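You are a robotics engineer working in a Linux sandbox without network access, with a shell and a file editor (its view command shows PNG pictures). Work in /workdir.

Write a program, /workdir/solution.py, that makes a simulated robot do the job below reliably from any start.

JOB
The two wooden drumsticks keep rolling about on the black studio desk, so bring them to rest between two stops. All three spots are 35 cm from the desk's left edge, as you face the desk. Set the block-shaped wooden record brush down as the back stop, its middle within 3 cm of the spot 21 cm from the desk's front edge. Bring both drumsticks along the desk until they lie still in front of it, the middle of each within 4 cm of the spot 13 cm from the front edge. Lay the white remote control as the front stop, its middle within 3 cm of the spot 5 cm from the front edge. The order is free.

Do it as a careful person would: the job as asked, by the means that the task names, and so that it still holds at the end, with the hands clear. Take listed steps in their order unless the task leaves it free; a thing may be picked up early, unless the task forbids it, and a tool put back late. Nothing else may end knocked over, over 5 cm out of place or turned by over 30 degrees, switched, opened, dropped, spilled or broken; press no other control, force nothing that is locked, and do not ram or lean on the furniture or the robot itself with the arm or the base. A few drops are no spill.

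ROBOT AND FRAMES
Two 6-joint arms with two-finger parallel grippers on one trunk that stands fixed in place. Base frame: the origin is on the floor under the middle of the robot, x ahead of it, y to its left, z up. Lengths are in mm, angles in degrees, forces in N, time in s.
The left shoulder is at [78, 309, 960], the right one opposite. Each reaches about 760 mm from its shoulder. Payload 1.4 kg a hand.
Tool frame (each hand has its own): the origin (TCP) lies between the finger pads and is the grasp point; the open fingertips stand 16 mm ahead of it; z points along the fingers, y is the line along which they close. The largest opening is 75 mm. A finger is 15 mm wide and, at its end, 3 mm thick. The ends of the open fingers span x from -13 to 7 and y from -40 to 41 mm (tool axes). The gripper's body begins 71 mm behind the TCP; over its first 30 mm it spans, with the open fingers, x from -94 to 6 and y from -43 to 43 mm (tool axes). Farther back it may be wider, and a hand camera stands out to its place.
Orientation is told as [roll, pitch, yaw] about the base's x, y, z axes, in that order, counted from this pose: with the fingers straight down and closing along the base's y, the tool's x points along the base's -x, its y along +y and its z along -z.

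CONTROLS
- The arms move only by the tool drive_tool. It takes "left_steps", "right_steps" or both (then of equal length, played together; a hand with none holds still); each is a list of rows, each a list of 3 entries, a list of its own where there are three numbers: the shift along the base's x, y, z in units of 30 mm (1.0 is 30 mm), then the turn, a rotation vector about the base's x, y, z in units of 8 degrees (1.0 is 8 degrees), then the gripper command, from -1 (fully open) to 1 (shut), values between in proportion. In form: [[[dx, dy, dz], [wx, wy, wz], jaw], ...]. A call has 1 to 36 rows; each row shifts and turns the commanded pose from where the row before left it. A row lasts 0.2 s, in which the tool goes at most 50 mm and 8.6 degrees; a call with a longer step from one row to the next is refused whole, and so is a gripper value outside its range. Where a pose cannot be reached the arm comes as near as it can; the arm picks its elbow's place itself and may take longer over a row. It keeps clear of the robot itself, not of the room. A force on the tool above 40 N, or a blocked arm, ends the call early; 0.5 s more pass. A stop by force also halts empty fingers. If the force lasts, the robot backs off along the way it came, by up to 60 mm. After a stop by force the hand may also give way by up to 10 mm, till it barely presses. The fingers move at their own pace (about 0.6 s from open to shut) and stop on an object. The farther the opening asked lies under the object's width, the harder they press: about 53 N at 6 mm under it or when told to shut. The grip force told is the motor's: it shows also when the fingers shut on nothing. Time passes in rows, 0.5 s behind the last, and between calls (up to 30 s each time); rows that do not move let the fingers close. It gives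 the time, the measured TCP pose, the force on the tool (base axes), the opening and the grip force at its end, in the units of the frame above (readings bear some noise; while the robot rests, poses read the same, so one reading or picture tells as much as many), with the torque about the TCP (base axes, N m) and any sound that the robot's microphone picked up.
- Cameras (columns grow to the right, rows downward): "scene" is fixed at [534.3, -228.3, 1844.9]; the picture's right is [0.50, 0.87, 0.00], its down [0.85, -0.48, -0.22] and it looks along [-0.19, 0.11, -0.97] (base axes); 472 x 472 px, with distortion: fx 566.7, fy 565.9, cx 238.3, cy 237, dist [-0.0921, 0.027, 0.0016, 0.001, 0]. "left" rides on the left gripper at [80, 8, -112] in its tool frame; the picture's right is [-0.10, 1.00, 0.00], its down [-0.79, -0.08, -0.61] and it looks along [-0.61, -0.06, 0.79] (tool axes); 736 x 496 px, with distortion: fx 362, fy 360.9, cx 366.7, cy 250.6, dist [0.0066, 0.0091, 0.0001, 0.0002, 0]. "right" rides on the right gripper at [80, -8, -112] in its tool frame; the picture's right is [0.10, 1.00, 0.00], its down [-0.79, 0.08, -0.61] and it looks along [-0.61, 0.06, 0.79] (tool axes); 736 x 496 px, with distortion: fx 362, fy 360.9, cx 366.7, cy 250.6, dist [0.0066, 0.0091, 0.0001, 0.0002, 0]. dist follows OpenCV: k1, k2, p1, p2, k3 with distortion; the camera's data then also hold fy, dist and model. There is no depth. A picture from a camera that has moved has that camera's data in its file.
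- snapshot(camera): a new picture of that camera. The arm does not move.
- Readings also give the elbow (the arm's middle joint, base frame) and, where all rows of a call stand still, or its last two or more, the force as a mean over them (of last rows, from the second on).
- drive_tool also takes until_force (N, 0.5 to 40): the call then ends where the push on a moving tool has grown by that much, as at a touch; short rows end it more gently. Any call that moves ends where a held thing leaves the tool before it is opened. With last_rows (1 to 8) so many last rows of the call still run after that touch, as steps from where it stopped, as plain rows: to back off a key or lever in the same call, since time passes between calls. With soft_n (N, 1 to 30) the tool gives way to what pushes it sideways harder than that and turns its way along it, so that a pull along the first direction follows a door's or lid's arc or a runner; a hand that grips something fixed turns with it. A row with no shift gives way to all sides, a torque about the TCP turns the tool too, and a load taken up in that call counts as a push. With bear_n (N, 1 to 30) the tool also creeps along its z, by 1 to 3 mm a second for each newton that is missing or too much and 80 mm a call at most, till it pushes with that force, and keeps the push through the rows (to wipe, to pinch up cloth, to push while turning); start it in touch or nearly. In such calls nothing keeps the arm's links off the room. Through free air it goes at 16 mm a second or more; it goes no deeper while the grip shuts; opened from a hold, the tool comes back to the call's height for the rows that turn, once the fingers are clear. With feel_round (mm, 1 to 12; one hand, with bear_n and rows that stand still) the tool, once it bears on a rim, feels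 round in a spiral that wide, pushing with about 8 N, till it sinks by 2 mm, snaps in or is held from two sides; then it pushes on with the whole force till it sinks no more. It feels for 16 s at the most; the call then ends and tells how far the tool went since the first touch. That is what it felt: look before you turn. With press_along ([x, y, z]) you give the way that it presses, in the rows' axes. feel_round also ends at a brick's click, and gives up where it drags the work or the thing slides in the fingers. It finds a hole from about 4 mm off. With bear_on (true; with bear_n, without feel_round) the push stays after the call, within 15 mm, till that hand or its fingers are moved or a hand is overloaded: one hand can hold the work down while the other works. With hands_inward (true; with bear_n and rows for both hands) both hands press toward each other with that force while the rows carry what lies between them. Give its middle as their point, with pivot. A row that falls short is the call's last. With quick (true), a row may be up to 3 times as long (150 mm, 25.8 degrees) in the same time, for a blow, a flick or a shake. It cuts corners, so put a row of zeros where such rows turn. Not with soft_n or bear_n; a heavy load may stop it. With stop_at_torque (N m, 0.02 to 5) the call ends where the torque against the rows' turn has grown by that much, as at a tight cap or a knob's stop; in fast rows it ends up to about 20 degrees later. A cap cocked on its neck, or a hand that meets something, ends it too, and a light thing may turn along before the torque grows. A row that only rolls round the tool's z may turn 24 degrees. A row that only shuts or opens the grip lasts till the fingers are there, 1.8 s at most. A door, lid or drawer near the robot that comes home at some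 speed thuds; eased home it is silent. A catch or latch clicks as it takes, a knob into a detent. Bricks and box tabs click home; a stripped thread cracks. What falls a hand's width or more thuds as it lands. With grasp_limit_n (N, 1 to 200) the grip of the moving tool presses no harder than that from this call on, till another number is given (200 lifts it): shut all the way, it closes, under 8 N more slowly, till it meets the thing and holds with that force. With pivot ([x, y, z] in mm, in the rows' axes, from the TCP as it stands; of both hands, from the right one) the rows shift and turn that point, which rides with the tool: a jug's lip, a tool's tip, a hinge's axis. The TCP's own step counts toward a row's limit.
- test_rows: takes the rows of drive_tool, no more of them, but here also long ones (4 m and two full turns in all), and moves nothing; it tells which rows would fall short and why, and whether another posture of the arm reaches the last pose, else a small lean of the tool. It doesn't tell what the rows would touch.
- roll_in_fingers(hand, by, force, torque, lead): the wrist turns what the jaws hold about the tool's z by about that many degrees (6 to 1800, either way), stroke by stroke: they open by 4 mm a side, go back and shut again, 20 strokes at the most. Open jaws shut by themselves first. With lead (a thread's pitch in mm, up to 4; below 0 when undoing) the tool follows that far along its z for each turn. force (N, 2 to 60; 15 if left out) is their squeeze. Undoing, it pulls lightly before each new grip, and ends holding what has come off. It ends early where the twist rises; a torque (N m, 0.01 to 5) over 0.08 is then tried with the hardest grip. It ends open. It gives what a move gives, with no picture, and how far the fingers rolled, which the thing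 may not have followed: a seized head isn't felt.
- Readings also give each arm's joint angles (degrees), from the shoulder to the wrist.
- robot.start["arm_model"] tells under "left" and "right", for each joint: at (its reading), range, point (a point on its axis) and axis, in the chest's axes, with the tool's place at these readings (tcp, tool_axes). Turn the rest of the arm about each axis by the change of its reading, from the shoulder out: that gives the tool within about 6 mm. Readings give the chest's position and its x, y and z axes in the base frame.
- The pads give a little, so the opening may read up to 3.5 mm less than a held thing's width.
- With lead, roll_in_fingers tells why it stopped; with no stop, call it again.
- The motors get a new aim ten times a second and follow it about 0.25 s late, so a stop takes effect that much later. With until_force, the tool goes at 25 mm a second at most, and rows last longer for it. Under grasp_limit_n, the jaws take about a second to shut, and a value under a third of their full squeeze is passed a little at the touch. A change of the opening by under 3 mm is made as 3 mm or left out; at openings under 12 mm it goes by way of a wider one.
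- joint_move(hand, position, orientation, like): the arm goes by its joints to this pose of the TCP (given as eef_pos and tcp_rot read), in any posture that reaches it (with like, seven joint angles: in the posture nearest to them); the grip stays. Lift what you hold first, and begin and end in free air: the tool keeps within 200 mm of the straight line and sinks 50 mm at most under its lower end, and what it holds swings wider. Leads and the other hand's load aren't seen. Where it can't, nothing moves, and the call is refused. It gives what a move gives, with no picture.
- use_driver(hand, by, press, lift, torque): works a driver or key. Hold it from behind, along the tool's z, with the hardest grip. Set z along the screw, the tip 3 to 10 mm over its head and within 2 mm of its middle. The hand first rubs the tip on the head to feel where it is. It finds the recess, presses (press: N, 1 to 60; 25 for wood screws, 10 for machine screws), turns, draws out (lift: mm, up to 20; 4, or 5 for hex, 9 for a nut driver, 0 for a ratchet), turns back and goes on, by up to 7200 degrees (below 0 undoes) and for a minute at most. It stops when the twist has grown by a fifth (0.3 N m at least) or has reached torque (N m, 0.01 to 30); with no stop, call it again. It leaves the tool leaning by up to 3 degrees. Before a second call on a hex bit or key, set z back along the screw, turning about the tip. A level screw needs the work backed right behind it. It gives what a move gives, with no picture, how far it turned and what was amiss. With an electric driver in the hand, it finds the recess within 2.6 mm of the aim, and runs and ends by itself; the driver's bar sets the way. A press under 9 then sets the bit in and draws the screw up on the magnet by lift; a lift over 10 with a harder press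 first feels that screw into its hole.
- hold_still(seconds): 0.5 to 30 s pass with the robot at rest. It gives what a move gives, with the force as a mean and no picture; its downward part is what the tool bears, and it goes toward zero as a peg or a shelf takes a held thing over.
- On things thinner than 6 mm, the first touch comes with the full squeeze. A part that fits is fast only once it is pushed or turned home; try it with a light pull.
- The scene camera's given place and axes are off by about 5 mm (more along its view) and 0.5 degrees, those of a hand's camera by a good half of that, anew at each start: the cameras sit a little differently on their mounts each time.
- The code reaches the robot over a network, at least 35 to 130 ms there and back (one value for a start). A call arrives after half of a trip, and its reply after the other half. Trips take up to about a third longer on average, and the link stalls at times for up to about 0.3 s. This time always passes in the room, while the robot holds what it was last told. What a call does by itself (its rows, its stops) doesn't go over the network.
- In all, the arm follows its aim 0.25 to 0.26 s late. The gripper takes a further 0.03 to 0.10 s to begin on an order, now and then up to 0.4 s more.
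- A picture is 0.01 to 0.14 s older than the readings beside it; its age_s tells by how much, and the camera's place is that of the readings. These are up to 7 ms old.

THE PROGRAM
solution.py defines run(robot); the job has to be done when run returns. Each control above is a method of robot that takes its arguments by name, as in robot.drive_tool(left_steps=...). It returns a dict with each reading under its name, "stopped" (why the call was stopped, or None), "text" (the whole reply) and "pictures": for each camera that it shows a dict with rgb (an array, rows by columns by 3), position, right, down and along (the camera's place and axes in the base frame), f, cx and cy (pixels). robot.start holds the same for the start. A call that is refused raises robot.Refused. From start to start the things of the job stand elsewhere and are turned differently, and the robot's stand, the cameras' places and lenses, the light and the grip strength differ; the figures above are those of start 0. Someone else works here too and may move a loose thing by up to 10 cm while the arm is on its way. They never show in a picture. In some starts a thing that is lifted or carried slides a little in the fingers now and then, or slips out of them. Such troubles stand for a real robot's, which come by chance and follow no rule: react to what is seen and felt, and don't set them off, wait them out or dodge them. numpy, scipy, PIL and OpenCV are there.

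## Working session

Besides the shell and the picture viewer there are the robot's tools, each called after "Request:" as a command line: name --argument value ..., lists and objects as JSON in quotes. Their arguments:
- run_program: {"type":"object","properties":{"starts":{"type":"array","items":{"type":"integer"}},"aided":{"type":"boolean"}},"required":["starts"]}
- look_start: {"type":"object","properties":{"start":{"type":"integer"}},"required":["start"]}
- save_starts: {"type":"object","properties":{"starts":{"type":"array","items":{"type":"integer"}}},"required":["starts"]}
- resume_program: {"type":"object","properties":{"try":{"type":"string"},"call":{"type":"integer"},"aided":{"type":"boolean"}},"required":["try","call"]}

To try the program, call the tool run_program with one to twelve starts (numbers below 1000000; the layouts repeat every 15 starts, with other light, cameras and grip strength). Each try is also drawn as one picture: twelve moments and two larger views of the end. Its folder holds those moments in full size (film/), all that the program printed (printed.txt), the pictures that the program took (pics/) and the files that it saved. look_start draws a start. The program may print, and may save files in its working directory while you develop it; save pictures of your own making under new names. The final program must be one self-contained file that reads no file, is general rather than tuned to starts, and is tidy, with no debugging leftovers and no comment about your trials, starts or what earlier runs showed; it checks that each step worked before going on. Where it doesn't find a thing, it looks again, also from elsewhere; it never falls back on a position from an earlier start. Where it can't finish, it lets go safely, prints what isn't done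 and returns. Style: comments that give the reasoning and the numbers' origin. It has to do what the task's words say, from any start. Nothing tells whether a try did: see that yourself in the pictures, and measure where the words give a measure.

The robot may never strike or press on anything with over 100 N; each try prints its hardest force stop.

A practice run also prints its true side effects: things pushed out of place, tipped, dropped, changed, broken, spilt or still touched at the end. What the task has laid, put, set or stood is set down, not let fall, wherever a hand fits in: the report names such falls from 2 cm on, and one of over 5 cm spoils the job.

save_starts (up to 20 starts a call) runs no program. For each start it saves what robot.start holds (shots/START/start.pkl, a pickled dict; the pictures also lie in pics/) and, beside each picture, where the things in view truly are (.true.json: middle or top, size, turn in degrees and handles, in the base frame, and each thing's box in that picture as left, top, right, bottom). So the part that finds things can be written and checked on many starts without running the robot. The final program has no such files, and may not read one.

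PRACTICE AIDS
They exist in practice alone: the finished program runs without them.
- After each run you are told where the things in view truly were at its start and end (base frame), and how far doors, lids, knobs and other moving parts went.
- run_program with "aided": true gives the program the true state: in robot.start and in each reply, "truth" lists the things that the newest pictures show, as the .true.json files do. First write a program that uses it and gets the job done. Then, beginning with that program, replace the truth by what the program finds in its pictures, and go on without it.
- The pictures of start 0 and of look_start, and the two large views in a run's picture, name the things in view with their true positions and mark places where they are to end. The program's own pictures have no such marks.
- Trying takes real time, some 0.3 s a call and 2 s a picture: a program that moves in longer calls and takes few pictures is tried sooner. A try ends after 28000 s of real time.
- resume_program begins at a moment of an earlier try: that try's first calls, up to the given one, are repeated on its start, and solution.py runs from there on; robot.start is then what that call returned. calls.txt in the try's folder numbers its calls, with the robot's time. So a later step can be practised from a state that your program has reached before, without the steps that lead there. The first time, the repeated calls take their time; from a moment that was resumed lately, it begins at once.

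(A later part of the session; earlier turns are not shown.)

Request:
run_program --starts '[128,129,130,131,132,133,134,138,140,141]' --aided true

```text
start 128: the program ran to its end; ended at 265 s after 171 calls; force stops 0; side effects: none; picture: runs/011_start128/film.png
truly, at the start (base frame, mm): velvet brush middle [494.0, -72.0, 795.0], turned -90.0 degrees; studio desk top [490.0, -520.0, 780.0], turned -90.0 degrees; drumstick middle [430.0, -292.0, 787.0], turned -90.0 degrees; drumstick middle [385.0, -292.0, 787.0], turned -90.0 degrees; remote control middle [388.0, 96.0, 787.0], turned -160.0 degrees; remote control brightness five key middle [379.0, 88.0, 794.0], slid to -0.0 (shut 0.0, open 1.0); remote control brightness two key middle [385.0, 71.0, 794.0], slid to -0.0 (shut 0.0, open 1.0); remote control brightness eight key middle [372.0, 105.0, 794.0], slid to -0.0 (shut 0.0, open 1.0); remote control pink key middle [391.0, 54.0, 794.0], slid to -0.0 (shut 0.0, open 1.0); remote control brightness four key middle [389.0, 92.0, 794.0], slid to -0.0 (shut 0.0, open 1.0); remote control brightness one key middle [396.0, 75.0, 794.0], slid to -0.0 (shut 0.0, open 1.0); remote control brightness seven key middle [383.0, 109.0, 794.0], slid to -0.0 (shut 0.0, open 1.0); remote control blue key middle [402.0, 58.0, 794.0], slid to -0.0 (shut 0.0, open 1.0); remote control brightness three key middle [400.0, 96.0, 794.0], slid to -0.0 (shut 0.0, open 1.0); remote control white key middle [406.0, 79.0, 794.0], slid to -0.0 (shut 0.0, open 1.0); remote control brightness six key middle [394.0, 113.0, 794.0], slid to -0.0 (shut 0.0, open 1.0)
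truly, at the end (base frame, mm): velvet brush middle [558.0, -58.0, 795.0], turned -89.0 degrees; studio desk top [490.0, -520.0, 780.0], turned -90.0 degrees; drumstick middle [495.0, -55.0, 787.0], turned -90.0 degrees; drumstick middle [462.0, -54.0, 787.0], turned -89.0 degrees; remote control middle [397.0, -58.0, 787.0], turned 179.0 degrees; music keyboard low g key middle [376.0, -415.0, 643.0], turned to -0.0 degrees (shut 0.0, open 4.0); music keyboard low a key middle [376.0, -439.0, 643.0], turned to -0.0 degrees (shut 0.0, open 4.0); music keyboard low f key middle [383.0, -390.0, 643.0], turned to -0.0 degrees (shut 0.0, open 4.0); music keyboard low d key middle [376.0, -345.0, 643.0], turned to -0.0 degrees (shut 0.0, open 4.0); music keyboard low e key middle [383.0, -370.0, 643.0], turned to -0.0 degrees (shut 0.0, open 4.0); music keyboard low b key middle [383.0, -464.0, 643.0], turned to -0.0 degrees (shut 0.0, open 4.0); music keyboard middle c key middle [383.0, -484.0, 643.0], turned to -0.0 degrees (shut 0.0, open 4.0); music keyboard middle d key middle [376.0, -509.0, 643.0], turned to -0.0 degrees (shut 0.0, open 4.0); music keyboard low c key middle [383.0, -320.0, 643.0], turned to -0.0 degrees (shut 0.0, open 4.0); remote control pink key middle [385.0, -98.0, 794.0], slid to -0.0 (shut 0.0, open 1.0); music keyboard low f sharp key middle [415.0, -403.0, 649.0], turned to -0.0 degrees (shut 0.0, open 4.0)
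truly, parts that move: remote control brightness five key slides from 0 (shut) to 1 (open) mm: -0 at the start, -0 to -0 on the way, -0 at the end; remote control brightness two key slides from 0 (shut) to 1 (open) mm: -0 at the start, -0 to -0 on the way, -0 at the end; remote control brightness eight key slides from 0 (shut) to 1 (open) mm: -0 at the start, -0 to -0 on the way, -0 at the end; remote control pink key slides from 0 (shut) to 1 (open) mm: -0 at the start, -0 to -0 on the way, -0 at the end; remote control brightness four key slides from 0 (shut) to 1 (open) mm: -0 at the start, -0 to -0 on the way, -0 at the end; remote control brightness one key slides from 0 (shut) to 1 (open) mm: -0 at the start, -0 to -0 on the way, -0 at the end; remote control brightness seven key slides from 0 (shut) to 1 (open) mm: -0 at the start, -0 to -0 on the way, -0 at the end; remote control blue key slides from 0 (shut) to 1 (open) mm: -0 at the start, -0 to -0 on the way, -0 at the end
Moving the record brush: the record brush is no longer where it was seen; looking again.
Done: record brush 8 mm from its spot.
Done: drumstick 11 mm from its spot.
Done: drumstick 23 mm from its spot.
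Done: remote control 7 mm from its spot.

start 129: the program ran to its end; ended at 261 s after 164 calls; force stops 0; side effects: none; picture: runs/011_start129/film.png
truly, at the start (base frame, mm): velvet brush middle [500.0, -79.0, 795.0], turned -90.0 degrees; studio desk top [490.0, -520.0, 780.0], turned -90.0 degrees; drumstick middle [440.0, -275.0, 787.0], turned -86.0 degrees; drumstick middle [385.0, -293.0, 787.0], turned -90.0 degrees; remote control middle [392.0, 220.0, 787.0], turned -160.0 degrees; remote control pink key middle [395.0, 178.0, 794.0], slid to -0.0 (shut 0.0, open 1.0); remote control brightness two key middle [389.0, 195.0, 794.0], slid to -0.0 (shut 0.0, open 1.0); remote control blue key middle [406.0, 182.0, 794.0], slid to -0.0 (shut 0.0, open 1.0); remote control brightness one key middle [400.0, 199.0, 794.0], slid to -0.0 (shut 0.0, open 1.0); remote control brightness five key middle [383.0, 212.0, 794.0], slid to -0.0 (shut 0.0, open 1.0); remote control teal key middle [417.0, 186.0, 794.0], slid to -0.0 (shut 0.0, open 1.0); remote control brightness four key middle [393.0, 216.0, 794.0], slid to -0.0 (shut 0.0, open 1.0); remote control white key middle [410.0, 203.0, 794.0], slid to -0.0 (shut 0.0, open 1.0); remote control brightness eight key middle [376.0, 229.0, 794.0], slid to -0.0 (shut 0.0, open 1.0); remote control brightness three key middle [404.0, 220.0, 794.0], slid to -0.0 (shut 0.0, open 1.0); remote control brightness seven key middle [387.0, 233.0, 794.0], slid to -0.0 (shut 0.0, open 1.0)
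truly, at the end (base frame, mm): velvet brush middle [559.0, -51.0, 795.0], turned -89.0 degrees; studio desk top [490.0, -520.0, 780.0], turned -90.0 degrees; drumstick middle [494.0, -58.0, 787.0], turned -90.0 degrees; drumstick middle [460.0, -56.0, 787.0], turned -90.0 degrees; remote control middle [398.0, -55.0, 787.0], turned 180.0 degrees; music keyboard low g key middle [376.0, -415.0, 643.0], turned to -0.0 degrees (shut 0.0, open 4.0); music keyboard low a key middle [376.0, -439.0, 643.0], turned to -0.0 degrees (shut 0.0, open 4.0); music keyboard low d key middle [376.0, -345.0, 643.0], turned to -0.0 degrees (shut 0.0, open 4.0); music keyboard low f key middle [383.0, -390.0, 643.0], turned to -0.0 degrees (shut 0.0, open 4.0); music keyboard low e key middle [383.0, -370.0, 643.0], turned to -0.0 degrees (shut 0.0, open 4.0); music keyboard low b key middle [383.0, -464.0, 643.0], turned to -0.0 degrees (shut 0.0, open 4.0); music keyboard low c key middle [383.0, -320.0, 643.0], turned to -0.0 degrees (shut 0.0, open 4.0); music keyboard middle c key middle [383.0, -484.0, 643.0], turned to -0.0 degrees (shut 0.0, open 4.0); music keyboard lowest b key middle [383.0, -299.0, 643.0], turned to -0.0 degrees (shut 0.0, open 4.0); music keyboard middle d key middle [376.0, -509.0, 643.0], turned to -0.0 degrees (shut 0.0, open 4.0); music keyboard low f sharp key middle [415.0, -404.0, 649.0], turned to -0.0 degrees (shut 0.0, open 4.0)
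truly, parts that move: remote control pink key slides from 0 (shut) to 1 (open) mm: -0 at the start, -0 to -0 on the way, -0 at the end; remote control brightness two key slides from 0 (shut) to 1 (open) mm: -0 at the start, -0 to -0 on the way, -0 at the end; remote control blue key slides from 0 (shut) to 1 (open) mm: -0 at the start, -0 to -0 on the way, -0 at the end; remote control brightness one key slides from 0 (shut) to 1 (open) mm: -0 at the start, -0 to -0 on the way, -0 at the end; remote control brightness five key slides from 0 (shut) to 1 (open) mm: -0 at the start, -0 to -0 on the way, -0 at the end; remote control teal key slides from 0 (shut) to 1 (open) mm: -0 at the start, -0 to -0 on the way, -0 at the end; remote control brightness four key slides from 0 (shut) to 1 (open) mm: -0 at the start, -0 to -0 on the way, -0 at the end; remote control white key slides from 0 (shut) to 1 (open) mm: -0 at the start, -0 to -0 on the way, -0 at the end
Done: record brush 6 mm from its spot.
Done: drumstick 10 mm from its spot.
Done: drumstick 24 mm from its spot.
Done: remote control 6 mm from its spot.

start 130: the program ran to its end; ended at 347 s after 228 calls; force stops 0; side effects: none; picture: runs/011_start130/film.png
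truly, at the start (base frame, mm): velvet brush middle [373.0, -40.0, 795.0], turned -90.0 degrees; studio desk top [490.0, -570.0, 780.0], turned -90.0 degrees; drumstick middle [430.0, -343.0, 787.0], turned -90.0 degrees; drumstick middle [383.0, -336.0, 787.0], turned -95.0 degrees; remote control middle [417.0, 120.0, 787.0], turned -160.0 degrees; remote control brightness two key middle [414.0, 95.0, 794.0], slid to -0.0 (shut 0.0, open 1.0); remote control pink key middle [420.0, 78.0, 794.0], slid to -0.0 (shut 0.0, open 1.0); remote control brightness five key middle [408.0, 112.0, 794.0], slid to -0.0 (shut 0.0, open 1.0); remote control brightness eight key middle [401.0, 129.0, 794.0], slid to -0.0 (shut 0.0, open 1.0); remote control brightness one key middle [425.0, 99.0, 794.0], slid to -0.0 (shut 0.0, open 1.0); remote control blue key middle [431.0, 82.0, 794.0], slid to -0.0 (shut 0.0, open 1.0); remote control brightness four key middle [418.0, 116.0, 794.0], slid to -0.0 (shut 0.0, open 1.0); remote control brightness seven key middle [412.0, 133.0, 794.0], slid to -0.0 (shut 0.0, open 1.0); remote control white key middle [435.0, 103.0, 794.0], slid to -0.0 (shut 0.0, open 1.0); remote control teal key middle [442.0, 86.0, 794.0], slid to -0.0 (shut 0.0, open 1.0); remote control brightness three key middle [429.0, 120.0, 794.0], slid to -0.0 (shut 0.0, open 1.0)
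truly, at the end (base frame, mm): velvet brush middle [553.0, -105.0, 795.0], turned -90.0 degrees; studio desk top [490.0, -570.0, 780.0], turned -90.0 degrees; drumstick middle [491.0, -100.0, 787.0], turned -89.0 degrees; drumstick middle [458.0, -104.0, 787.0], turned -90.0 degrees; remote control middle [395.0, -106.0, 787.0], turned -180.0 degrees; remote control pink key middle [384.0, -146.0, 794.0], slid to -0.0 (shut 0.0, open 1.0); remote control blue key middle [395.0, -146.0, 794.0], slid to -0.0 (shut 0.0, open 1.0); remote control brightness two key middle [384.0, -128.0, 794.0], slid to -0.0 (shut 0.0, open 1.0); remote control teal key middle [407.0, -146.0, 794.0], slid to -0.0 (shut 0.0, open 1.0); remote control brightness one key middle [395.0, -128.0, 794.0], slid to -0.0 (shut 0.0, open 1.0); remote control brightness five key middle [383.0, -110.0, 794.0], slid to -0.0 (shut 0.0, open 1.0); music keyboard low d key middle [376.0, -395.0, 643.0], turned to -0.0 degrees (shut 0.0, open 4.0); remote control white key middle [407.0, -128.0, 794.0], slid to -0.0 (shut 0.0, open 1.0); music keyboard low e key middle [383.0, -420.0, 643.0], turned to -0.0 degrees (shut 0.0, open 4.0); music keyboard low c key middle [383.0, -370.0, 643.0], turned to -0.0 degrees (shut 0.0, open 4.0); remote control brightness four key middle [395.0, -110.0, 794.0], slid to -0.0 (shut 0.0, open 1.0)
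truly, parts that move: remote control brightness two key slides from 0 (shut) to 1 (open) mm: -0 at the start, -0 to -0 on the way, -0 at the end; remote control pink key slides from 0 (shut) to 1 (open) mm: -0 at the start, -0 to -0 on the way, -0 at the end; remote control brightness five key slides from 0 (shut) to 1 (open) mm: -0 at the start, -0 to -0 on the way, -0 at the end; remote control brightness eight key slides from 0 (shut) to 1 (open) mm: -0 at the start, -0 to -0 on the way, -0 at the end; remote control brightness one key slides from 0 (shut) to 1 (open) mm: -0 at the start, -0 to -0 on the way, -0 at the end; remote control blue key slides from 0 (shut) to 1 (open) mm: -0 at the start, -0 to -0 on the way, -0 at the end; remote control brightness four key slides from 0 (shut) to 1 (open) mm: -0 at the start, -0 to -0 on the way, -0 at the end; remote control brightness seven key slides from 0 (shut) to 1 (open) mm: -0 at the start, -0 to -0 on the way, -0 at the end
Moving the record brush: the hand's camera does not find the record brush where it was; looking again.
Done: record brush 8 mm from its spot.
Done: drumstick 13 mm from its spot.
Done: drumstick 23 mm from its spot.
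Done: remote control 7 mm from its spot.

start 131: the program ran to its end; ended at 299 s after 203 calls; force stops 0; side effects: none; picture: runs/011_start131/film.png
truly, at the start (base frame, mm): velvet brush middle [513.0, 72.0, 795.0], turned -90.0 degrees; studio desk top [490.0, -520.0, 780.0], turned -90.0 degrees; drumstick middle [430.0, -293.0, 787.0], turned -90.0 degrees; drumstick middle [366.0, -239.0, 787.0], turned 93.0 degrees; remote control middle [378.0, 178.0, 787.0], turned -160.0 degrees; remote control pink key middle [381.0, 136.0, 794.0], slid to -0.0 (shut 0.0, open 1.0); remote control brightness two key middle [375.0, 153.0, 794.0], slid to -0.0 (shut 0.0, open 1.0); remote control brightness five key middle [369.0, 170.0, 794.0], slid to -0.0 (shut 0.0, open 1.0); remote control blue key middle [392.0, 140.0, 794.0], slid to -0.0 (shut 0.0, open 1.0); remote control brightness one key middle [386.0, 157.0, 794.0], slid to -0.0 (shut 0.0, open 1.0); remote control brightness four key middle [379.0, 174.0, 794.0], slid to -0.0 (shut 0.0, open 1.0); remote control brightness eight key middle [362.0, 187.0, 794.0], slid to -0.0 (shut 0.0, open 1.0); remote control teal key middle [403.0, 144.0, 794.0], slid to -0.0 (shut 0.0, open 1.0); remote control white key middle [396.0, 161.0, 794.0], slid to -0.0 (shut 0.0, open 1.0); remote control brightness seven key middle [373.0, 191.0, 794.0], slid to -0.0 (shut 0.0, open 1.0); remote control brightness three key middle [390.0, 178.0, 794.0], slid to -0.0 (shut 0.0, open 1.0)
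truly, at the end (base frame, mm): velvet brush middle [545.0, -50.0, 795.0], turned -90.0 degrees; studio desk top [490.0, -520.0, 780.0], turned -90.0 degrees; drumstick middle [482.0, -53.0, 787.0], turned -89.0 degrees; drumstick middle [449.0, -50.0, 787.0], turned 91.0 degrees; remote control middle [391.0, -58.0, 787.0], turned 180.0 degrees; music keyboard low g key middle [376.0, -415.0, 643.0], turned to -0.0 degrees (shut 0.0, open 4.0); music keyboard low a key middle [376.0, -439.0, 643.0], turned to -0.0 degrees (shut 0.0, open 4.0); music keyboard low f key middle [383.0, -390.0, 643.0], turned to -0.0 degrees (shut 0.0, open 4.0); music keyboard low d key middle [376.0, -345.0, 643.0], turned to -0.0 degrees (shut 0.0, open 4.0); music keyboard low e key middle [383.0, -370.0, 643.0], turned to -0.0 degrees (shut 0.0, open 4.0); music keyboard low b key middle [383.0, -464.0, 643.0], turned to -0.0 degrees (shut 0.0, open 4.0); music keyboard middle c key middle [383.0, -484.0, 643.0], turned to -0.0 degrees (shut 0.0, open 4.0); music keyboard low c key middle [383.0, -320.0, 643.0], turned to -0.0 degrees (shut 0.0, open 4.0); music keyboard middle d key middle [376.0, -509.0, 643.0], turned to -0.0 degrees (shut 0.0, open 4.0); remote control pink key middle [379.0, -98.0, 794.0], slid to -0.0 (shut 0.0, open 1.0); music keyboard low f sharp key middle [415.0, -404.0, 649.0], turned to -0.0 degrees (shut 0.0, open 4.0)
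truly, parts that move: remote control pink key slides from 0 (shut) to 1 (open) mm: -0 at the start, -0 to -0 on the way, -0 at the end; remote control brightness two key slides from 0 (shut) to 1 (open) mm: -0 at the start, -0 to -0 on the way, -0 at the end; remote control brightness five key slides from 0 (shut) to 1 (open) mm: -0 at the start, -0 to -0 on the way, -0 at the end; remote control blue key slides from 0 (shut) to 1 (open) mm: -0 at the start, -0 to -0 on the way, -0 at the end; remote control brightness one key slides from 0 (shut) to 1 (open) mm: -0 at the start, -0 to -0 on the way, -0 at the end; remote control brightness four key slides from 0 (shut) to 1 (open) mm: -0 at the start, -0 to -0 on the way, -0 at the end; remote control brightness eight key slides from 0 (shut) to 1 (open) mm: -0 at the start, -0 to -0 on the way, -0 at the end; remote control teal key slides from 0 (shut) to 1 (open) mm: -0 at the start, -0 to -0 on the way, -0 at the end
Done: record brush 18 mm from its spot.
Done: drumstick 5 mm from its spot.
Done: drumstick 34 mm from its spot.
Done: remote control 12 mm from its spot.

start 132: the program ran to its end; ended at 235 s after 154 calls; force stops 0; side effects: none; picture: runs/011_start132/film.png
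truly, at the start (base frame, mm): velvet brush middle [532.0, -41.0, 795.0], turned -90.0 degrees; studio desk top [490.0, -570.0, 780.0], turned -90.0 degrees; drumstick middle [446.0, -315.0, 787.0], turned 83.0 degrees; drumstick middle [385.0, -343.0, 787.0], turned -90.0 degrees; remote control middle [389.0, 139.0, 787.0], turned -160.0 degrees; remote control brightness two key middle [386.0, 114.0, 794.0], slid to -0.0 (shut 0.0, open 1.0); remote control brightness five key middle [380.0, 131.0, 794.0], slid to -0.0 (shut 0.0, open 1.0); remote control pink key middle [392.0, 97.0, 794.0], slid to -0.0 (shut 0.0, open 1.0); remote control brightness eight key middle [373.0, 148.0, 794.0], slid to -0.0 (shut 0.0, open 1.0); remote control brightness one key middle [397.0, 118.0, 794.0], slid to -0.0 (shut 0.0, open 1.0); remote control brightness four key middle [390.0, 135.0, 794.0], slid to -0.0 (shut 0.0, open 1.0); remote control blue key middle [403.0, 101.0, 794.0], slid to -0.0 (shut 0.0, open 1.0); remote control white key middle [407.0, 122.0, 794.0], slid to -0.0 (shut 0.0, open 1.0); remote control brightness three key middle [401.0, 139.0, 794.0], slid to -0.0 (shut 0.0, open 1.0); remote control teal key middle [414.0, 105.0, 794.0], slid to -0.0 (shut 0.0, open 1.0); music keyboard lowest d key middle [376.0, -230.0, 643.0], turned to -0.0 degrees (shut 0.0, open 4.0)
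truly, at the end (base frame, mm): velvet brush middle [554.0, -98.0, 795.0], turned -87.0 degrees; studio desk top [490.0, -570.0, 780.0], turned -90.0 degrees; drumstick middle [502.0, -108.0, 787.0], turned 91.0 degrees; drumstick middle [460.0, -116.0, 787.0], turned -90.0 degrees; remote control middle [404.0, -102.0, 787.0], turned 180.0 degrees; remote control pink key middle [392.0, -142.0, 794.0], slid to -0.0 (shut 0.0, open 1.0); remote control blue key middle [403.0, -142.0, 794.0], slid to -0.0 (shut 0.0, open 1.0); remote control brightness two key middle [392.0, -124.0, 794.0], slid to -0.0 (shut 0.0, open 1.0); remote control teal key middle [415.0, -142.0, 794.0], slid to -0.0 (shut 0.0, open 1.0); remote control brightness one key middle [404.0, -124.0, 794.0], slid to -0.0 (shut 0.0, open 1.0); music keyboard low d key middle [376.0, -395.0, 643.0], turned to -0.0 degrees (shut 0.0, open 4.0); remote control brightness five key middle [392.0, -106.0, 794.0], slid to -0.0 (shut 0.0, open 1.0); remote control white key middle [415.0, -124.0, 794.0], slid to -0.0 (shut 0.0, open 1.0); music keyboard low c key middle [383.0, -370.0, 643.0], turned to -0.0 degrees (shut 0.0, open 4.0); music keyboard lowest a key middle [376.0, -324.0, 643.0], turned to -0.0 degrees (shut 0.0, open 4.0); music keyboard low e key middle [383.0, -420.0, 643.0], turned to -0.0 degrees (shut 0.0, open 4.0)
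truly, parts that move: remote control brightness two key slides from 0 (shut) to 1 (open) mm: -0 at the start, -0 to -0 on the way, -0 at the end; remote control brightness five key slides from 0 (shut) to 1 (open) mm: -0 at the start, -0 to -0 on the way, -0 at the end; remote control pink key slides from 0 (shut) to 1 (open) mm: -0 at the start, -0 to -0 on the way, -0 at the end; remote control brightness eight key slides from 0 (shut) to 1 (open) mm: -0 at the start, -0 to -0 on the way, -0 at the end; remote control brightness one key slides from 0 (shut) to 1 (open) mm: -0 at the start, -0 to -0 on the way, -0 at the end; remote control brightness four key slides from 0 (shut) to 1 (open) mm: -0 at the start, -0 to -0 on the way, -0 at the end; remote control blue key slides from 0 (shut) to 1 (open) mm: -0 at the start, -0 to -0 on the way, -0 at the end; remote control white key slides from 0 (shut) to 1 (open) mm: -0 at the start, -0 to -0 on the way, -0 at the end
Done: record brush 12 mm from its spot.
Done: drumstick 19 mm from its spot.
Done: drumstick 26 mm from its spot.
Done: remote control 1 mm from its spot.

start 133: the program ran to its end; ended at 256 s after 174 calls; force stops 0; side effects: none; picture: runs/011_start133/film.png
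truly, at the start (base frame, mm): velvet brush middle [473.0, 67.0, 795.0], turned -90.0 degrees; studio desk top [490.0, -520.0, 780.0], turned -90.0 degrees; drumstick middle [439.0, -253.0, 787.0], turned 98.0 degrees; drumstick middle [385.0, -293.0, 787.0], turned -90.0 degrees; remote control middle [379.0, 146.0, 787.0], turned -160.0 degrees; music keyboard lowest d sharp key middle [415.0, -192.0, 649.0], turned to -0.0 degrees (shut 0.0, open 4.0); music keyboard lowest c sharp key middle [415.0, -169.0, 649.0], turned to -0.0 degrees (shut 0.0, open 4.0); music keyboard lowest d key middle [376.0, -180.0, 643.0], turned to -0.0 degrees (shut 0.0, open 4.0); music keyboard lowest e key middle [383.0, -205.0, 643.0], turned to -0.0 degrees (shut 0.0, open 4.0); music keyboard lowest f sharp key middle [415.0, -239.0, 649.0], turned to -0.0 degrees (shut 0.0, open 4.0); music keyboard lowest f key middle [383.0, -226.0, 643.0], turned to -0.0 degrees (shut 0.0, open 4.0); music keyboard lowest c key middle [383.0, -155.0, 643.0], turned to -0.0 degrees (shut 0.0, open 4.0); music keyboard lowest g key middle [376.0, -251.0, 643.0], turned to -0.0 degrees (shut 0.0, open 4.0); music keyboard lowest g sharp key middle [415.0, -263.0, 649.0], turned to -0.0 degrees (shut 0.0, open 4.0); remote control brightness six key middle [385.0, 163.0, 794.0], slid to -0.0 (shut 0.0, open 1.0); remote control brightness seven key middle [374.0, 159.0, 794.0], slid to -0.0 (shut 0.0, open 1.0)
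truly, at the end (base frame, mm): velvet brush middle [549.0, -51.0, 795.0], turned -87.0 degrees; studio desk top [490.0, -520.0, 780.0], turned -90.0 degrees; drumstick middle [466.0, -49.0, 787.0], turned 89.0 degrees; drumstick middle [449.0, -52.0, 787.0], turned -92.0 degrees; remote control middle [396.0, -57.0, 787.0], turned 179.0 degrees; music keyboard low g key middle [376.0, -415.0, 643.0], turned to -0.0 degrees (shut 0.0, open 4.0); music keyboard low a key middle [376.0, -439.0, 643.0], turned to -0.0 degrees (shut 0.0, open 4.0); music keyboard low d key middle [376.0, -345.0, 643.0], turned to -0.0 degrees (shut 0.0, open 4.0); music keyboard low f key middle [383.0, -390.0, 643.0], turned to -0.0 degrees (shut 0.0, open 4.0); music keyboard low e key middle [383.0, -370.0, 643.0], turned to -0.0 degrees (shut 0.0, open 4.0); music keyboard low b key middle [383.0, -464.0, 643.0], turned to -0.0 degrees (shut 0.0, open 4.0); music keyboard low c key middle [383.0, -320.0, 643.0], turned to -0.0 degrees (shut 0.0, open 4.0); music keyboard middle c key middle [383.0, -484.0, 643.0], turned to -0.0 degrees (shut 0.0, open 4.0); remote control pink key middle [384.0, -97.0, 794.0], slid to -0.0 (shut 0.0, open 1.0); music keyboard middle d key middle [376.0, -509.0, 643.0], turned to -0.0 degrees (shut 0.0, open 4.0); music keyboard lowest b key middle [383.0, -299.0, 643.0], turned to -0.0 degrees (shut 0.0, open 4.0)
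truly, parts that move: music keyboard lowest d sharp key turns from 0 (shut) to 4 (open) degrees: -0 at the start, -0 to -0 on the way, -0 at the end; music keyboard lowest c sharp key turns from 0 (shut) to 4 (open) degrees: -0 at the start, -0 to -0 on the way, -0 at the end; music keyboard lowest d key turns from 0 (shut) to 4 (open) degrees: -0 at the start, -0 to -0 on the way, -0 at the end; music keyboard lowest e key turns from 0 (shut) to 4 (open) degrees: -0 at the start, -0 to -0 on the way, -0 at the end; music keyboard lowest f sharp key turns from 0 (shut) to 4 (open) degrees: -0 at the start, -0 to -0 on the way, -0 at the end; music keyboard lowest f key turns from 0 (shut) to 4 (open) degrees: -0 at the start, -0 to -0 on the way, -0 at the end; music keyboard lowest c key turns from 0 (shut) to 4 (open) degrees: -0 at the start, -0 to -0 on the way, -0 at the end; music keyboard lowest g key turns from 0 (shut) to 4 (open) degrees: -0 at the start, -0 to -0 on the way, -0 at the end
Moving the drumstick: a drumstick has moved; looking again.
Done: record brush 15 mm from its spot.
Done: drumstick 18 mm from its spot.
Done: drumstick 35 mm from its spot.
Done: remote control 7 mm from its spot.

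start 134: the program ran to its end; ended at 340 s after 223 calls; force stops 0; side effects: none; picture: runs/011_start134/film.png
truly, at the start (base frame, mm): velvet brush middle [473.0, -85.0, 795.0], turned -90.0 degrees; studio desk top [490.0, -520.0, 780.0], turned -90.0 degrees; drumstick middle [430.0, -293.0, 787.0], turned -90.0 degrees; drumstick middle [384.0, -257.0, 787.0], turned 89.0 degrees; remote control middle [410.0, 183.0, 787.0], turned -160.0 degrees; remote control pink key middle [413.0, 141.0, 794.0], slid to -0.0 (shut 0.0, open 1.0); remote control brightness two key middle [407.0, 158.0, 794.0], slid to -0.0 (shut 0.0, open 1.0); remote control blue key middle [424.0, 145.0, 794.0], slid to -0.0 (shut 0.0, open 1.0); remote control brightness five key middle [401.0, 175.0, 794.0], slid to -0.0 (shut 0.0, open 1.0); remote control brightness one key middle [418.0, 162.0, 794.0], slid to -0.0 (shut 0.0, open 1.0); remote control brightness eight key middle [394.0, 192.0, 794.0], slid to -0.0 (shut 0.0, open 1.0); remote control brightness four key middle [411.0, 179.0, 794.0], slid to -0.0 (shut 0.0, open 1.0); remote control teal key middle [435.0, 149.0, 794.0], slid to -0.0 (shut 0.0, open 1.0); remote control white key middle [428.0, 166.0, 794.0], slid to -0.0 (shut 0.0, open 1.0); remote control brightness seven key middle [405.0, 196.0, 794.0], slid to -0.0 (shut 0.0, open 1.0); remote control brightness three key middle [422.0, 183.0, 794.0], slid to -0.0 (shut 0.0, open 1.0)
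truly, at the end (base frame, mm): velvet brush middle [556.0, -55.0, 795.0], turned -88.0 degrees; studio desk top [490.0, -520.0, 780.0], turned -90.0 degrees; drumstick middle [496.0, -54.0, 787.0], turned -89.0 degrees; drumstick middle [464.0, -55.0, 787.0], turned 91.0 degrees; remote control middle [395.0, -61.0, 787.0], turned 179.0 degrees; music keyboard low g key middle [376.0, -415.0, 643.0], turned to -0.0 degrees (shut 0.0, open 4.0); music keyboard low a key middle [376.0, -439.0, 643.0], turned to -0.0 degrees (shut 0.0, open 4.0); music keyboard low d key middle [376.0, -345.0, 643.0], turned to -0.0 degrees (shut 0.0, open 4.0); music keyboard low f key middle [383.0, -390.0, 643.0], turned to -0.0 degrees (shut 0.0, open 4.0); music keyboard low e key middle [383.0, -370.0, 643.0], turned to -0.0 degrees (shut 0.0, open 4.0); music keyboard low b key middle [383.0, -464.0, 643.0], turned to -0.0 degrees (shut 0.0, open 4.0); music keyboard low c key middle [383.0, -320.0, 643.0], turned to -0.0 degrees (shut 0.0, open 4.0); music keyboard middle c key middle [383.0, -484.0, 643.0], turned to -0.0 degrees (shut 0.0, open 4.0); remote control pink key middle [383.0, -101.0, 794.0], slid to -0.0 (shut 0.0, open 1.0); music keyboard middle d key middle [376.0, -509.0, 643.0], turned to -0.0 degrees (shut 0.0, open 4.0); music keyboard low f sharp key middle [415.0, -404.0, 649.0], turned to -0.0 degrees (shut 0.0, open 4.0)
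truly, parts that move: remote control pink key slides from 0 (shut) to 1 (open) mm: -0 at the start, -0 to -0 on the way, -0 at the end; remote control brightness two key slides from 0 (shut) to 1 (open) mm: -0 at the start, -0 to -0 on the way, -0 at the end; remote control blue key slides from 0 (shut) to 1 (open) mm: -0 at the start, -0 to -0 on the way, -0 at the end; remote control brightness five key slides from 0 (shut) to 1 (open) mm: -0 at the start, -0 to -0 on the way, -0 at the end; remote control brightness one key slides from 0 (shut) to 1 (open) mm: -0 at the start, -0 to -0 on the way, -0 at the end; remote control brightness eight key slides from 0 (shut) to 1 (open) mm: -0 at the start, -0 to -0 on the way, -0 at the end; remote control brightness four key slides from 0 (shut) to 1 (open) mm: -0 at the start, -0 to -0 on the way, -0 at the end; remote control teal key slides from 0 (shut) to 1 (open) mm: -0 at the start, -0 to -0 on the way, -0 at the end
Done: record brush 8 mm from its spot.
Done: drumstick 14 mm from its spot.
Done: drumstick 19 mm from its spot.
Done: remote control 9 mm from its spot.

start 138: the program ran to its end; ended at 300 s after 198 calls; force stops 0; side effects: none; picture: runs/011_start138/film.png
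truly, at the start (base frame, mm): velvet brush middle [521.0, 6.0, 795.0], turned -90.0 degrees; studio desk top [490.0, -520.0, 780.0], turned -90.0 degrees; drumstick middle [424.0, -277.0, 787.0], turned -92.0 degrees; drumstick middle [385.0, -293.0, 787.0], turned -90.0 degrees; remote control middle [398.0, 191.0, 787.0], turned -160.0 degrees; remote control pink key middle [401.0, 149.0, 794.0], slid to -0.0 (shut 0.0, open 1.0); remote control brightness five key middle [389.0, 183.0, 794.0], slid to -0.0 (shut 0.0, open 1.0); remote control blue key middle [412.0, 153.0, 794.0], slid to -0.0 (shut 0.0, open 1.0); remote control brightness eight key middle [382.0, 200.0, 794.0], slid to -0.0 (shut 0.0, open 1.0); remote control brightness four key middle [399.0, 187.0, 794.0], slid to -0.0 (shut 0.0, open 1.0); remote control teal key middle [423.0, 157.0, 794.0], slid to -0.0 (shut 0.0, open 1.0); remote control brightness seven key middle [393.0, 204.0, 794.0], slid to -0.0 (shut 0.0, open 1.0); remote control brightness six key middle [404.0, 208.0, 794.0], slid to -0.0 (shut 0.0, open 1.0); music keyboard lowest f sharp key middle [415.0, -239.0, 649.0], turned to -0.0 degrees (shut 0.0, open 4.0); music keyboard lowest g key middle [376.0, -251.0, 643.0], turned to -0.0 degrees (shut 0.0, open 4.0); music keyboard lowest g sharp key middle [415.0, -263.0, 649.0], turned to -0.0 degrees (shut 0.0, open 4.0)
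truly, at the end (base frame, mm): velvet brush middle [556.0, -51.0, 795.0], turned -89.0 degrees; studio desk top [490.0, -520.0, 780.0], turned -90.0 degrees; drumstick middle [489.0, -55.0, 787.0], turned -89.0 degrees; drumstick middle [456.0, -54.0, 787.0], turned -89.0 degrees; remote control middle [400.0, -59.0, 787.0], turned 180.0 degrees; music keyboard low g key middle [376.0, -415.0, 643.0], turned to -0.0 degrees (shut 0.0, open 4.0); music keyboard low a key middle [376.0, -439.0, 643.0], turned to -0.0 degrees (shut 0.0, open 4.0); music keyboard low f key middle [383.0, -390.0, 643.0], turned to -0.0 degrees (shut 0.0, open 4.0); music keyboard low d key middle [376.0, -345.0, 643.0], turned to -0.0 degrees (shut 0.0, open 4.0); music keyboard low e key middle [383.0, -370.0, 643.0], turned to -0.0 degrees (shut 0.0, open 4.0); music keyboard low b key middle [383.0, -464.0, 643.0], turned to -0.0 degrees (shut 0.0, open 4.0); music keyboard middle c key middle [383.0, -484.0, 643.0], turned to -0.0 degrees (shut 0.0, open 4.0); music keyboard middle d key middle [376.0, -509.0, 643.0], turned to -0.0 degrees (shut 0.0, open 4.0); music keyboard low c key middle [383.0, -320.0, 643.0], turned to -0.0 degrees (shut 0.0, open 4.0); music keyboard low f sharp key middle [415.0, -404.0, 649.0], turned to -0.0 degrees (shut 0.0, open 4.0); music keyboard low g sharp key middle [415.0, -427.0, 649.0], turned to -0.0 degrees (shut 0.0, open 4.0)
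truly, parts that move: remote control pink key slides from 0 (shut) to 1 (open) mm: -0 at the start, -0 to -0 on the way, -0 at the end; remote control brightness five key slides from 0 (shut) to 1 (open) mm: -0 at the start, -0 to -0 on the way, -0 at the end; remote control blue key slides from 0 (shut) to 1 (open) mm: -0 at the start, -0 to -0 on the way, -0 at the end; remote control brightness eight key slides from 0 (shut) to 1 (open) mm: -0 at the start, -0 to -0 on the way, -0 at the end; remote control brightness four key slides from 0 (shut) to 1 (open) mm: -0 at the start, -0 to -0 on the way, -0 at the end; remote control teal key slides from 0 (shut) to 1 (open) mm: -0 at the start, -0 to -0 on the way, -0 at the end; remote control brightness seven key slides from 0 (shut) to 1 (open) mm: -0 at the start, -0 to -0 on the way, -0 at the end; remote control brightness six key slides from 0 (shut) to 1 (open) mm: -0 at the start, -0 to -0 on the way, -0 at the end
Done: record brush 9 mm from its spot.
Done: drumstick 8 mm from its spot.
Done: drumstick 27 mm from its spot.
Done: remote control 2 mm from its spot.

start 140: the program ran to its end; ended at 389 s after 260 calls; force stops 0; side effects: none; picture: runs/011_start140/film.png
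truly, at the start (base frame, mm): velvet brush middle [558.0, -7.0, 795.0], turned -90.0 degrees; studio desk top [490.0, -520.0, 780.0], turned -90.0 degrees; drumstick middle [430.0, -293.0, 787.0], turned -90.0 degrees; drumstick middle [385.0, -293.0, 787.0], turned -90.0 degrees; remote control middle [381.0, 110.0, 787.0], turned -160.0 degrees; remote control brightness eight key middle [365.0, 119.0, 794.0], slid to -0.0 (shut 0.0, open 1.0); remote control brightness five key middle [372.0, 102.0, 794.0], slid to -0.0 (shut 0.0, open 1.0); remote control brightness two key middle [378.0, 85.0, 794.0], slid to -0.0 (shut 0.0, open 1.0); remote control brightness seven key middle [376.0, 123.0, 794.0], slid to -0.0 (shut 0.0, open 1.0); remote control brightness four key middle [382.0, 106.0, 794.0], slid to -0.0 (shut 0.0, open 1.0); remote control brightness one key middle [389.0, 89.0, 794.0], slid to -0.0 (shut 0.0, open 1.0); remote control pink key middle [384.0, 68.0, 794.0], slid to -0.0 (shut 0.0, open 1.0); remote control brightness six key middle [387.0, 127.0, 794.0], slid to -0.0 (shut 0.0, open 1.0); remote control brightness three key middle [393.0, 110.0, 794.0], slid to -0.0 (shut 0.0, open 1.0); remote control white key middle [399.0, 93.0, 794.0], slid to -0.0 (shut 0.0, open 1.0); remote control blue key middle [395.0, 72.0, 794.0], slid to -0.0 (shut 0.0, open 1.0)
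truly, at the end (base frame, mm): velvet brush middle [553.0, -54.0, 795.0], turned -89.0 degrees; studio desk top [490.0, -520.0, 780.0], turned -90.0 degrees; drumstick middle [492.0, -58.0, 787.0], turned -89.0 degrees; drumstick middle [459.0, -61.0, 787.0], turned -90.0 degrees; remote control middle [406.0, -58.0, 787.0], turned 180.0 degrees; music keyboard low g key middle [376.0, -415.0, 643.0], turned to -0.0 degrees (shut 0.0, open 4.0); music keyboard low a key middle [376.0, -439.0, 643.0], turned to -0.0 degrees (shut 0.0, open 4.0); music keyboard low f key middle [383.0, -390.0, 643.0], turned to -0.0 degrees (shut 0.0, open 4.0); music keyboard low d key middle [376.0, -345.0, 643.0], turned to -0.0 degrees (shut 0.0, open 4.0); music keyboard low e key middle [383.0, -370.0, 643.0], turned to -0.0 degrees (shut 0.0, open 4.0); music keyboard low b key middle [383.0, -464.0, 643.0], turned to -0.0 degrees (shut 0.0, open 4.0); music keyboard middle c key middle [383.0, -484.0, 643.0], turned to -0.0 degrees (shut 0.0, open 4.0); music keyboard middle d key middle [376.0, -509.0, 643.0], turned to -0.0 degrees (shut 0.0, open 4.0); music keyboard low c key middle [383.0, -320.0, 643.0], turned to -0.0 degrees (shut 0.0, open 4.0); music keyboard low f sharp key middle [415.0, -404.0, 649.0], turned to -0.0 degrees (shut 0.0, open 4.0); music keyboard low g sharp key middle [415.0, -427.0, 649.0], turned to -0.0 degrees (shut 0.0, open 4.0)
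truly, parts that move: remote control brightness eight key slides from 0 (shut) to 1 (open) mm: -0 at the start, -0 to -0 on the way, -0 at the end; remote control brightness five key slides from 0 (shut) to 1 (open) mm: -0 at the start, -0 to -0 on the way, -0 at the end; remote control brightness two key slides from 0 (shut) to 1 (open) mm: -0 at the start, -0 to -0 on the way, -0 at the end; remote control brightness seven key slides from 0 (shut) to 1 (open) mm: -0 at the start, -0 to -0 on the way, -0 at the end; remote control brightness four key slides from 0 (shut) to 1 (open) mm: -0 at the start, -0 to -0 on the way, -0 at the end; remote control brightness one key slides from 0 (shut) to 1 (open) mm: -0 at the start, -0 to -0 on the way, -0 at the end; remote control pink key slides from 0 (shut) to 1 (open) mm: -0 at the start, -0 to -0 on the way, -0 at the end; remote control brightness six key slides from 0 (shut) to 1 (open) mm: -0 at the start, -0 to -0 on the way, -0 at the end
Done: record brush 12 mm from its spot.
Done: drumstick 8 mm from its spot.
Done: drumstick 24 mm from its spot.
Done: remote control 2 mm from its spot.

start 141: the program ran to its end; ended at 255 s after 170 calls; force stops 0; side effects: none; picture: runs/011_start141/film.png
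truly, at the start (base frame, mm): velvet brush middle [541.0, 71.0, 795.0], turned -90.0 degrees; studio desk top [490.0, -520.0, 780.0], turned -90.0 degrees; drumstick middle [440.0, -222.0, 787.0], turned 82.0 degrees; drumstick middle [385.0, -293.0, 787.0], turned -90.0 degrees; remote control middle [384.0, 149.0, 787.0], turned -160.0 degrees; music keyboard lowest f sharp key middle [415.0, -239.0, 649.0], turned to -0.0 degrees (shut 0.0, open 4.0); music keyboard lowest d sharp key middle [415.0, -192.0, 649.0], turned to -0.0 degrees (shut 0.0, open 4.0); music keyboard lowest g sharp key middle [415.0, -263.0, 649.0], turned to -0.0 degrees (shut 0.0, open 4.0); music keyboard lowest f key middle [383.0, -226.0, 643.0], turned to -0.0 degrees (shut 0.0, open 4.0); music keyboard lowest e key middle [383.0, -205.0, 643.0], turned to -0.0 degrees (shut 0.0, open 4.0); music keyboard lowest g key middle [376.0, -251.0, 643.0], turned to -0.0 degrees (shut 0.0, open 4.0); music keyboard lowest c sharp key middle [415.0, -169.0, 649.0], turned to -0.0 degrees (shut 0.0, open 4.0); music keyboard lowest d key middle [376.0, -180.0, 643.0], turned to -0.0 degrees (shut 0.0, open 4.0); music keyboard lowest a sharp key middle [415.0, -286.0, 649.0], turned to -0.0 degrees (shut 0.0, open 4.0); music keyboard lowest a key middle [376.0, -274.0, 643.0], turned to -0.0 degrees (shut 0.0, open 4.0); music keyboard lowest c key middle [383.0, -155.0, 643.0], turned to -0.0 degrees (shut 0.0, open 4.0)
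truly, at the end (base frame, mm): velvet brush middle [555.0, -54.0, 795.0], turned -89.0 degrees; studio desk top [490.0, -520.0, 780.0], turned -90.0 degrees; drumstick middle [498.0, -47.0, 787.0], turned 91.0 degrees; drumstick middle [460.0, -52.0, 787.0], turned -89.0 degrees; remote control middle [396.0, -64.0, 787.0], turned 179.0 degrees; music keyboard low g key middle [376.0, -415.0, 643.0], turned to -0.0 degrees (shut 0.0, open 4.0); music keyboard low a key middle [376.0, -439.0, 643.0], turned to -0.0 degrees (shut 0.0, open 4.0); music keyboard low f key middle [383.0, -390.0, 643.0], turned to -0.0 degrees (shut 0.0, open 4.0); music keyboard low d key middle [376.0, -345.0, 643.0], turned to -0.0 degrees (shut 0.0, open 4.0); music keyboard low e key middle [383.0, -370.0, 643.0], turned to -0.0 degrees (shut 0.0, open 4.0); music keyboard low b key middle [383.0, -464.0, 643.0], turned to -0.0 degrees (shut 0.0, open 4.0); music keyboard middle c key middle [383.0, -484.0, 643.0], turned to -0.0 degrees (shut 0.0, open 4.0); remote control pink key middle [384.0, -104.0, 794.0], slid to -0.0 (shut 0.0, open 1.0); music keyboard low c key middle [383.0, -320.0, 643.0], turned to -0.0 degrees (shut 0.0, open 4.0); music keyboard middle d key middle [376.0, -509.0, 643.0], turned to -0.0 degrees (shut 0.0, open 4.0); music keyboard low f sharp key middle [415.0, -404.0, 649.0], turned to -0.0 degrees (shut 0.0, open 4.0)
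truly, parts that move: music keyboard lowest f sharp key turns from 0 (shut) to 4 (open) degrees: -0 at the start, -0 to -0 on the way, -0 at the end; music keyboard lowest d sharp key turns from 0 (shut) to 4 (open) degrees: -0 at the start, -0 to -0 on the way, -0 at the end; music keyboard lowest g sharp key turns from 0 (shut) to 4 (open) degrees: -0 at the start, -0 to -0 on the way, -0 at the end; music keyboard lowest f key turns from 0 (shut) to 4 (open) degrees: -0 at the start, -0 to -0 on the way, -0 at the end; music keyboard lowest e key turns from 0 (shut) to 4 (open) degrees: -0 at the start, -0 to -0 on the way, -0 at the end; music keyboard lowest g key turns from 0 (shut) to 4 (open) degrees: -0 at the start, -0 to -0 on the way, -0 at the end; music keyboard lowest c sharp key turns from 0 (shut) to 4 (open) degrees: -0 at the start, -0 to -0 on the way, -0 at the end; music keyboard lowest d key turns from 0 (shut) to 4 (open) degrees: -0 at the start, -0 to -0 on the way, -0 at the end
Done: record brush 10 mm from its spot.
Done: drumstick 18 mm from its spot.
Done: drumstick 23 mm from its spot.
Done: remote control 13 mm from its spot.
```

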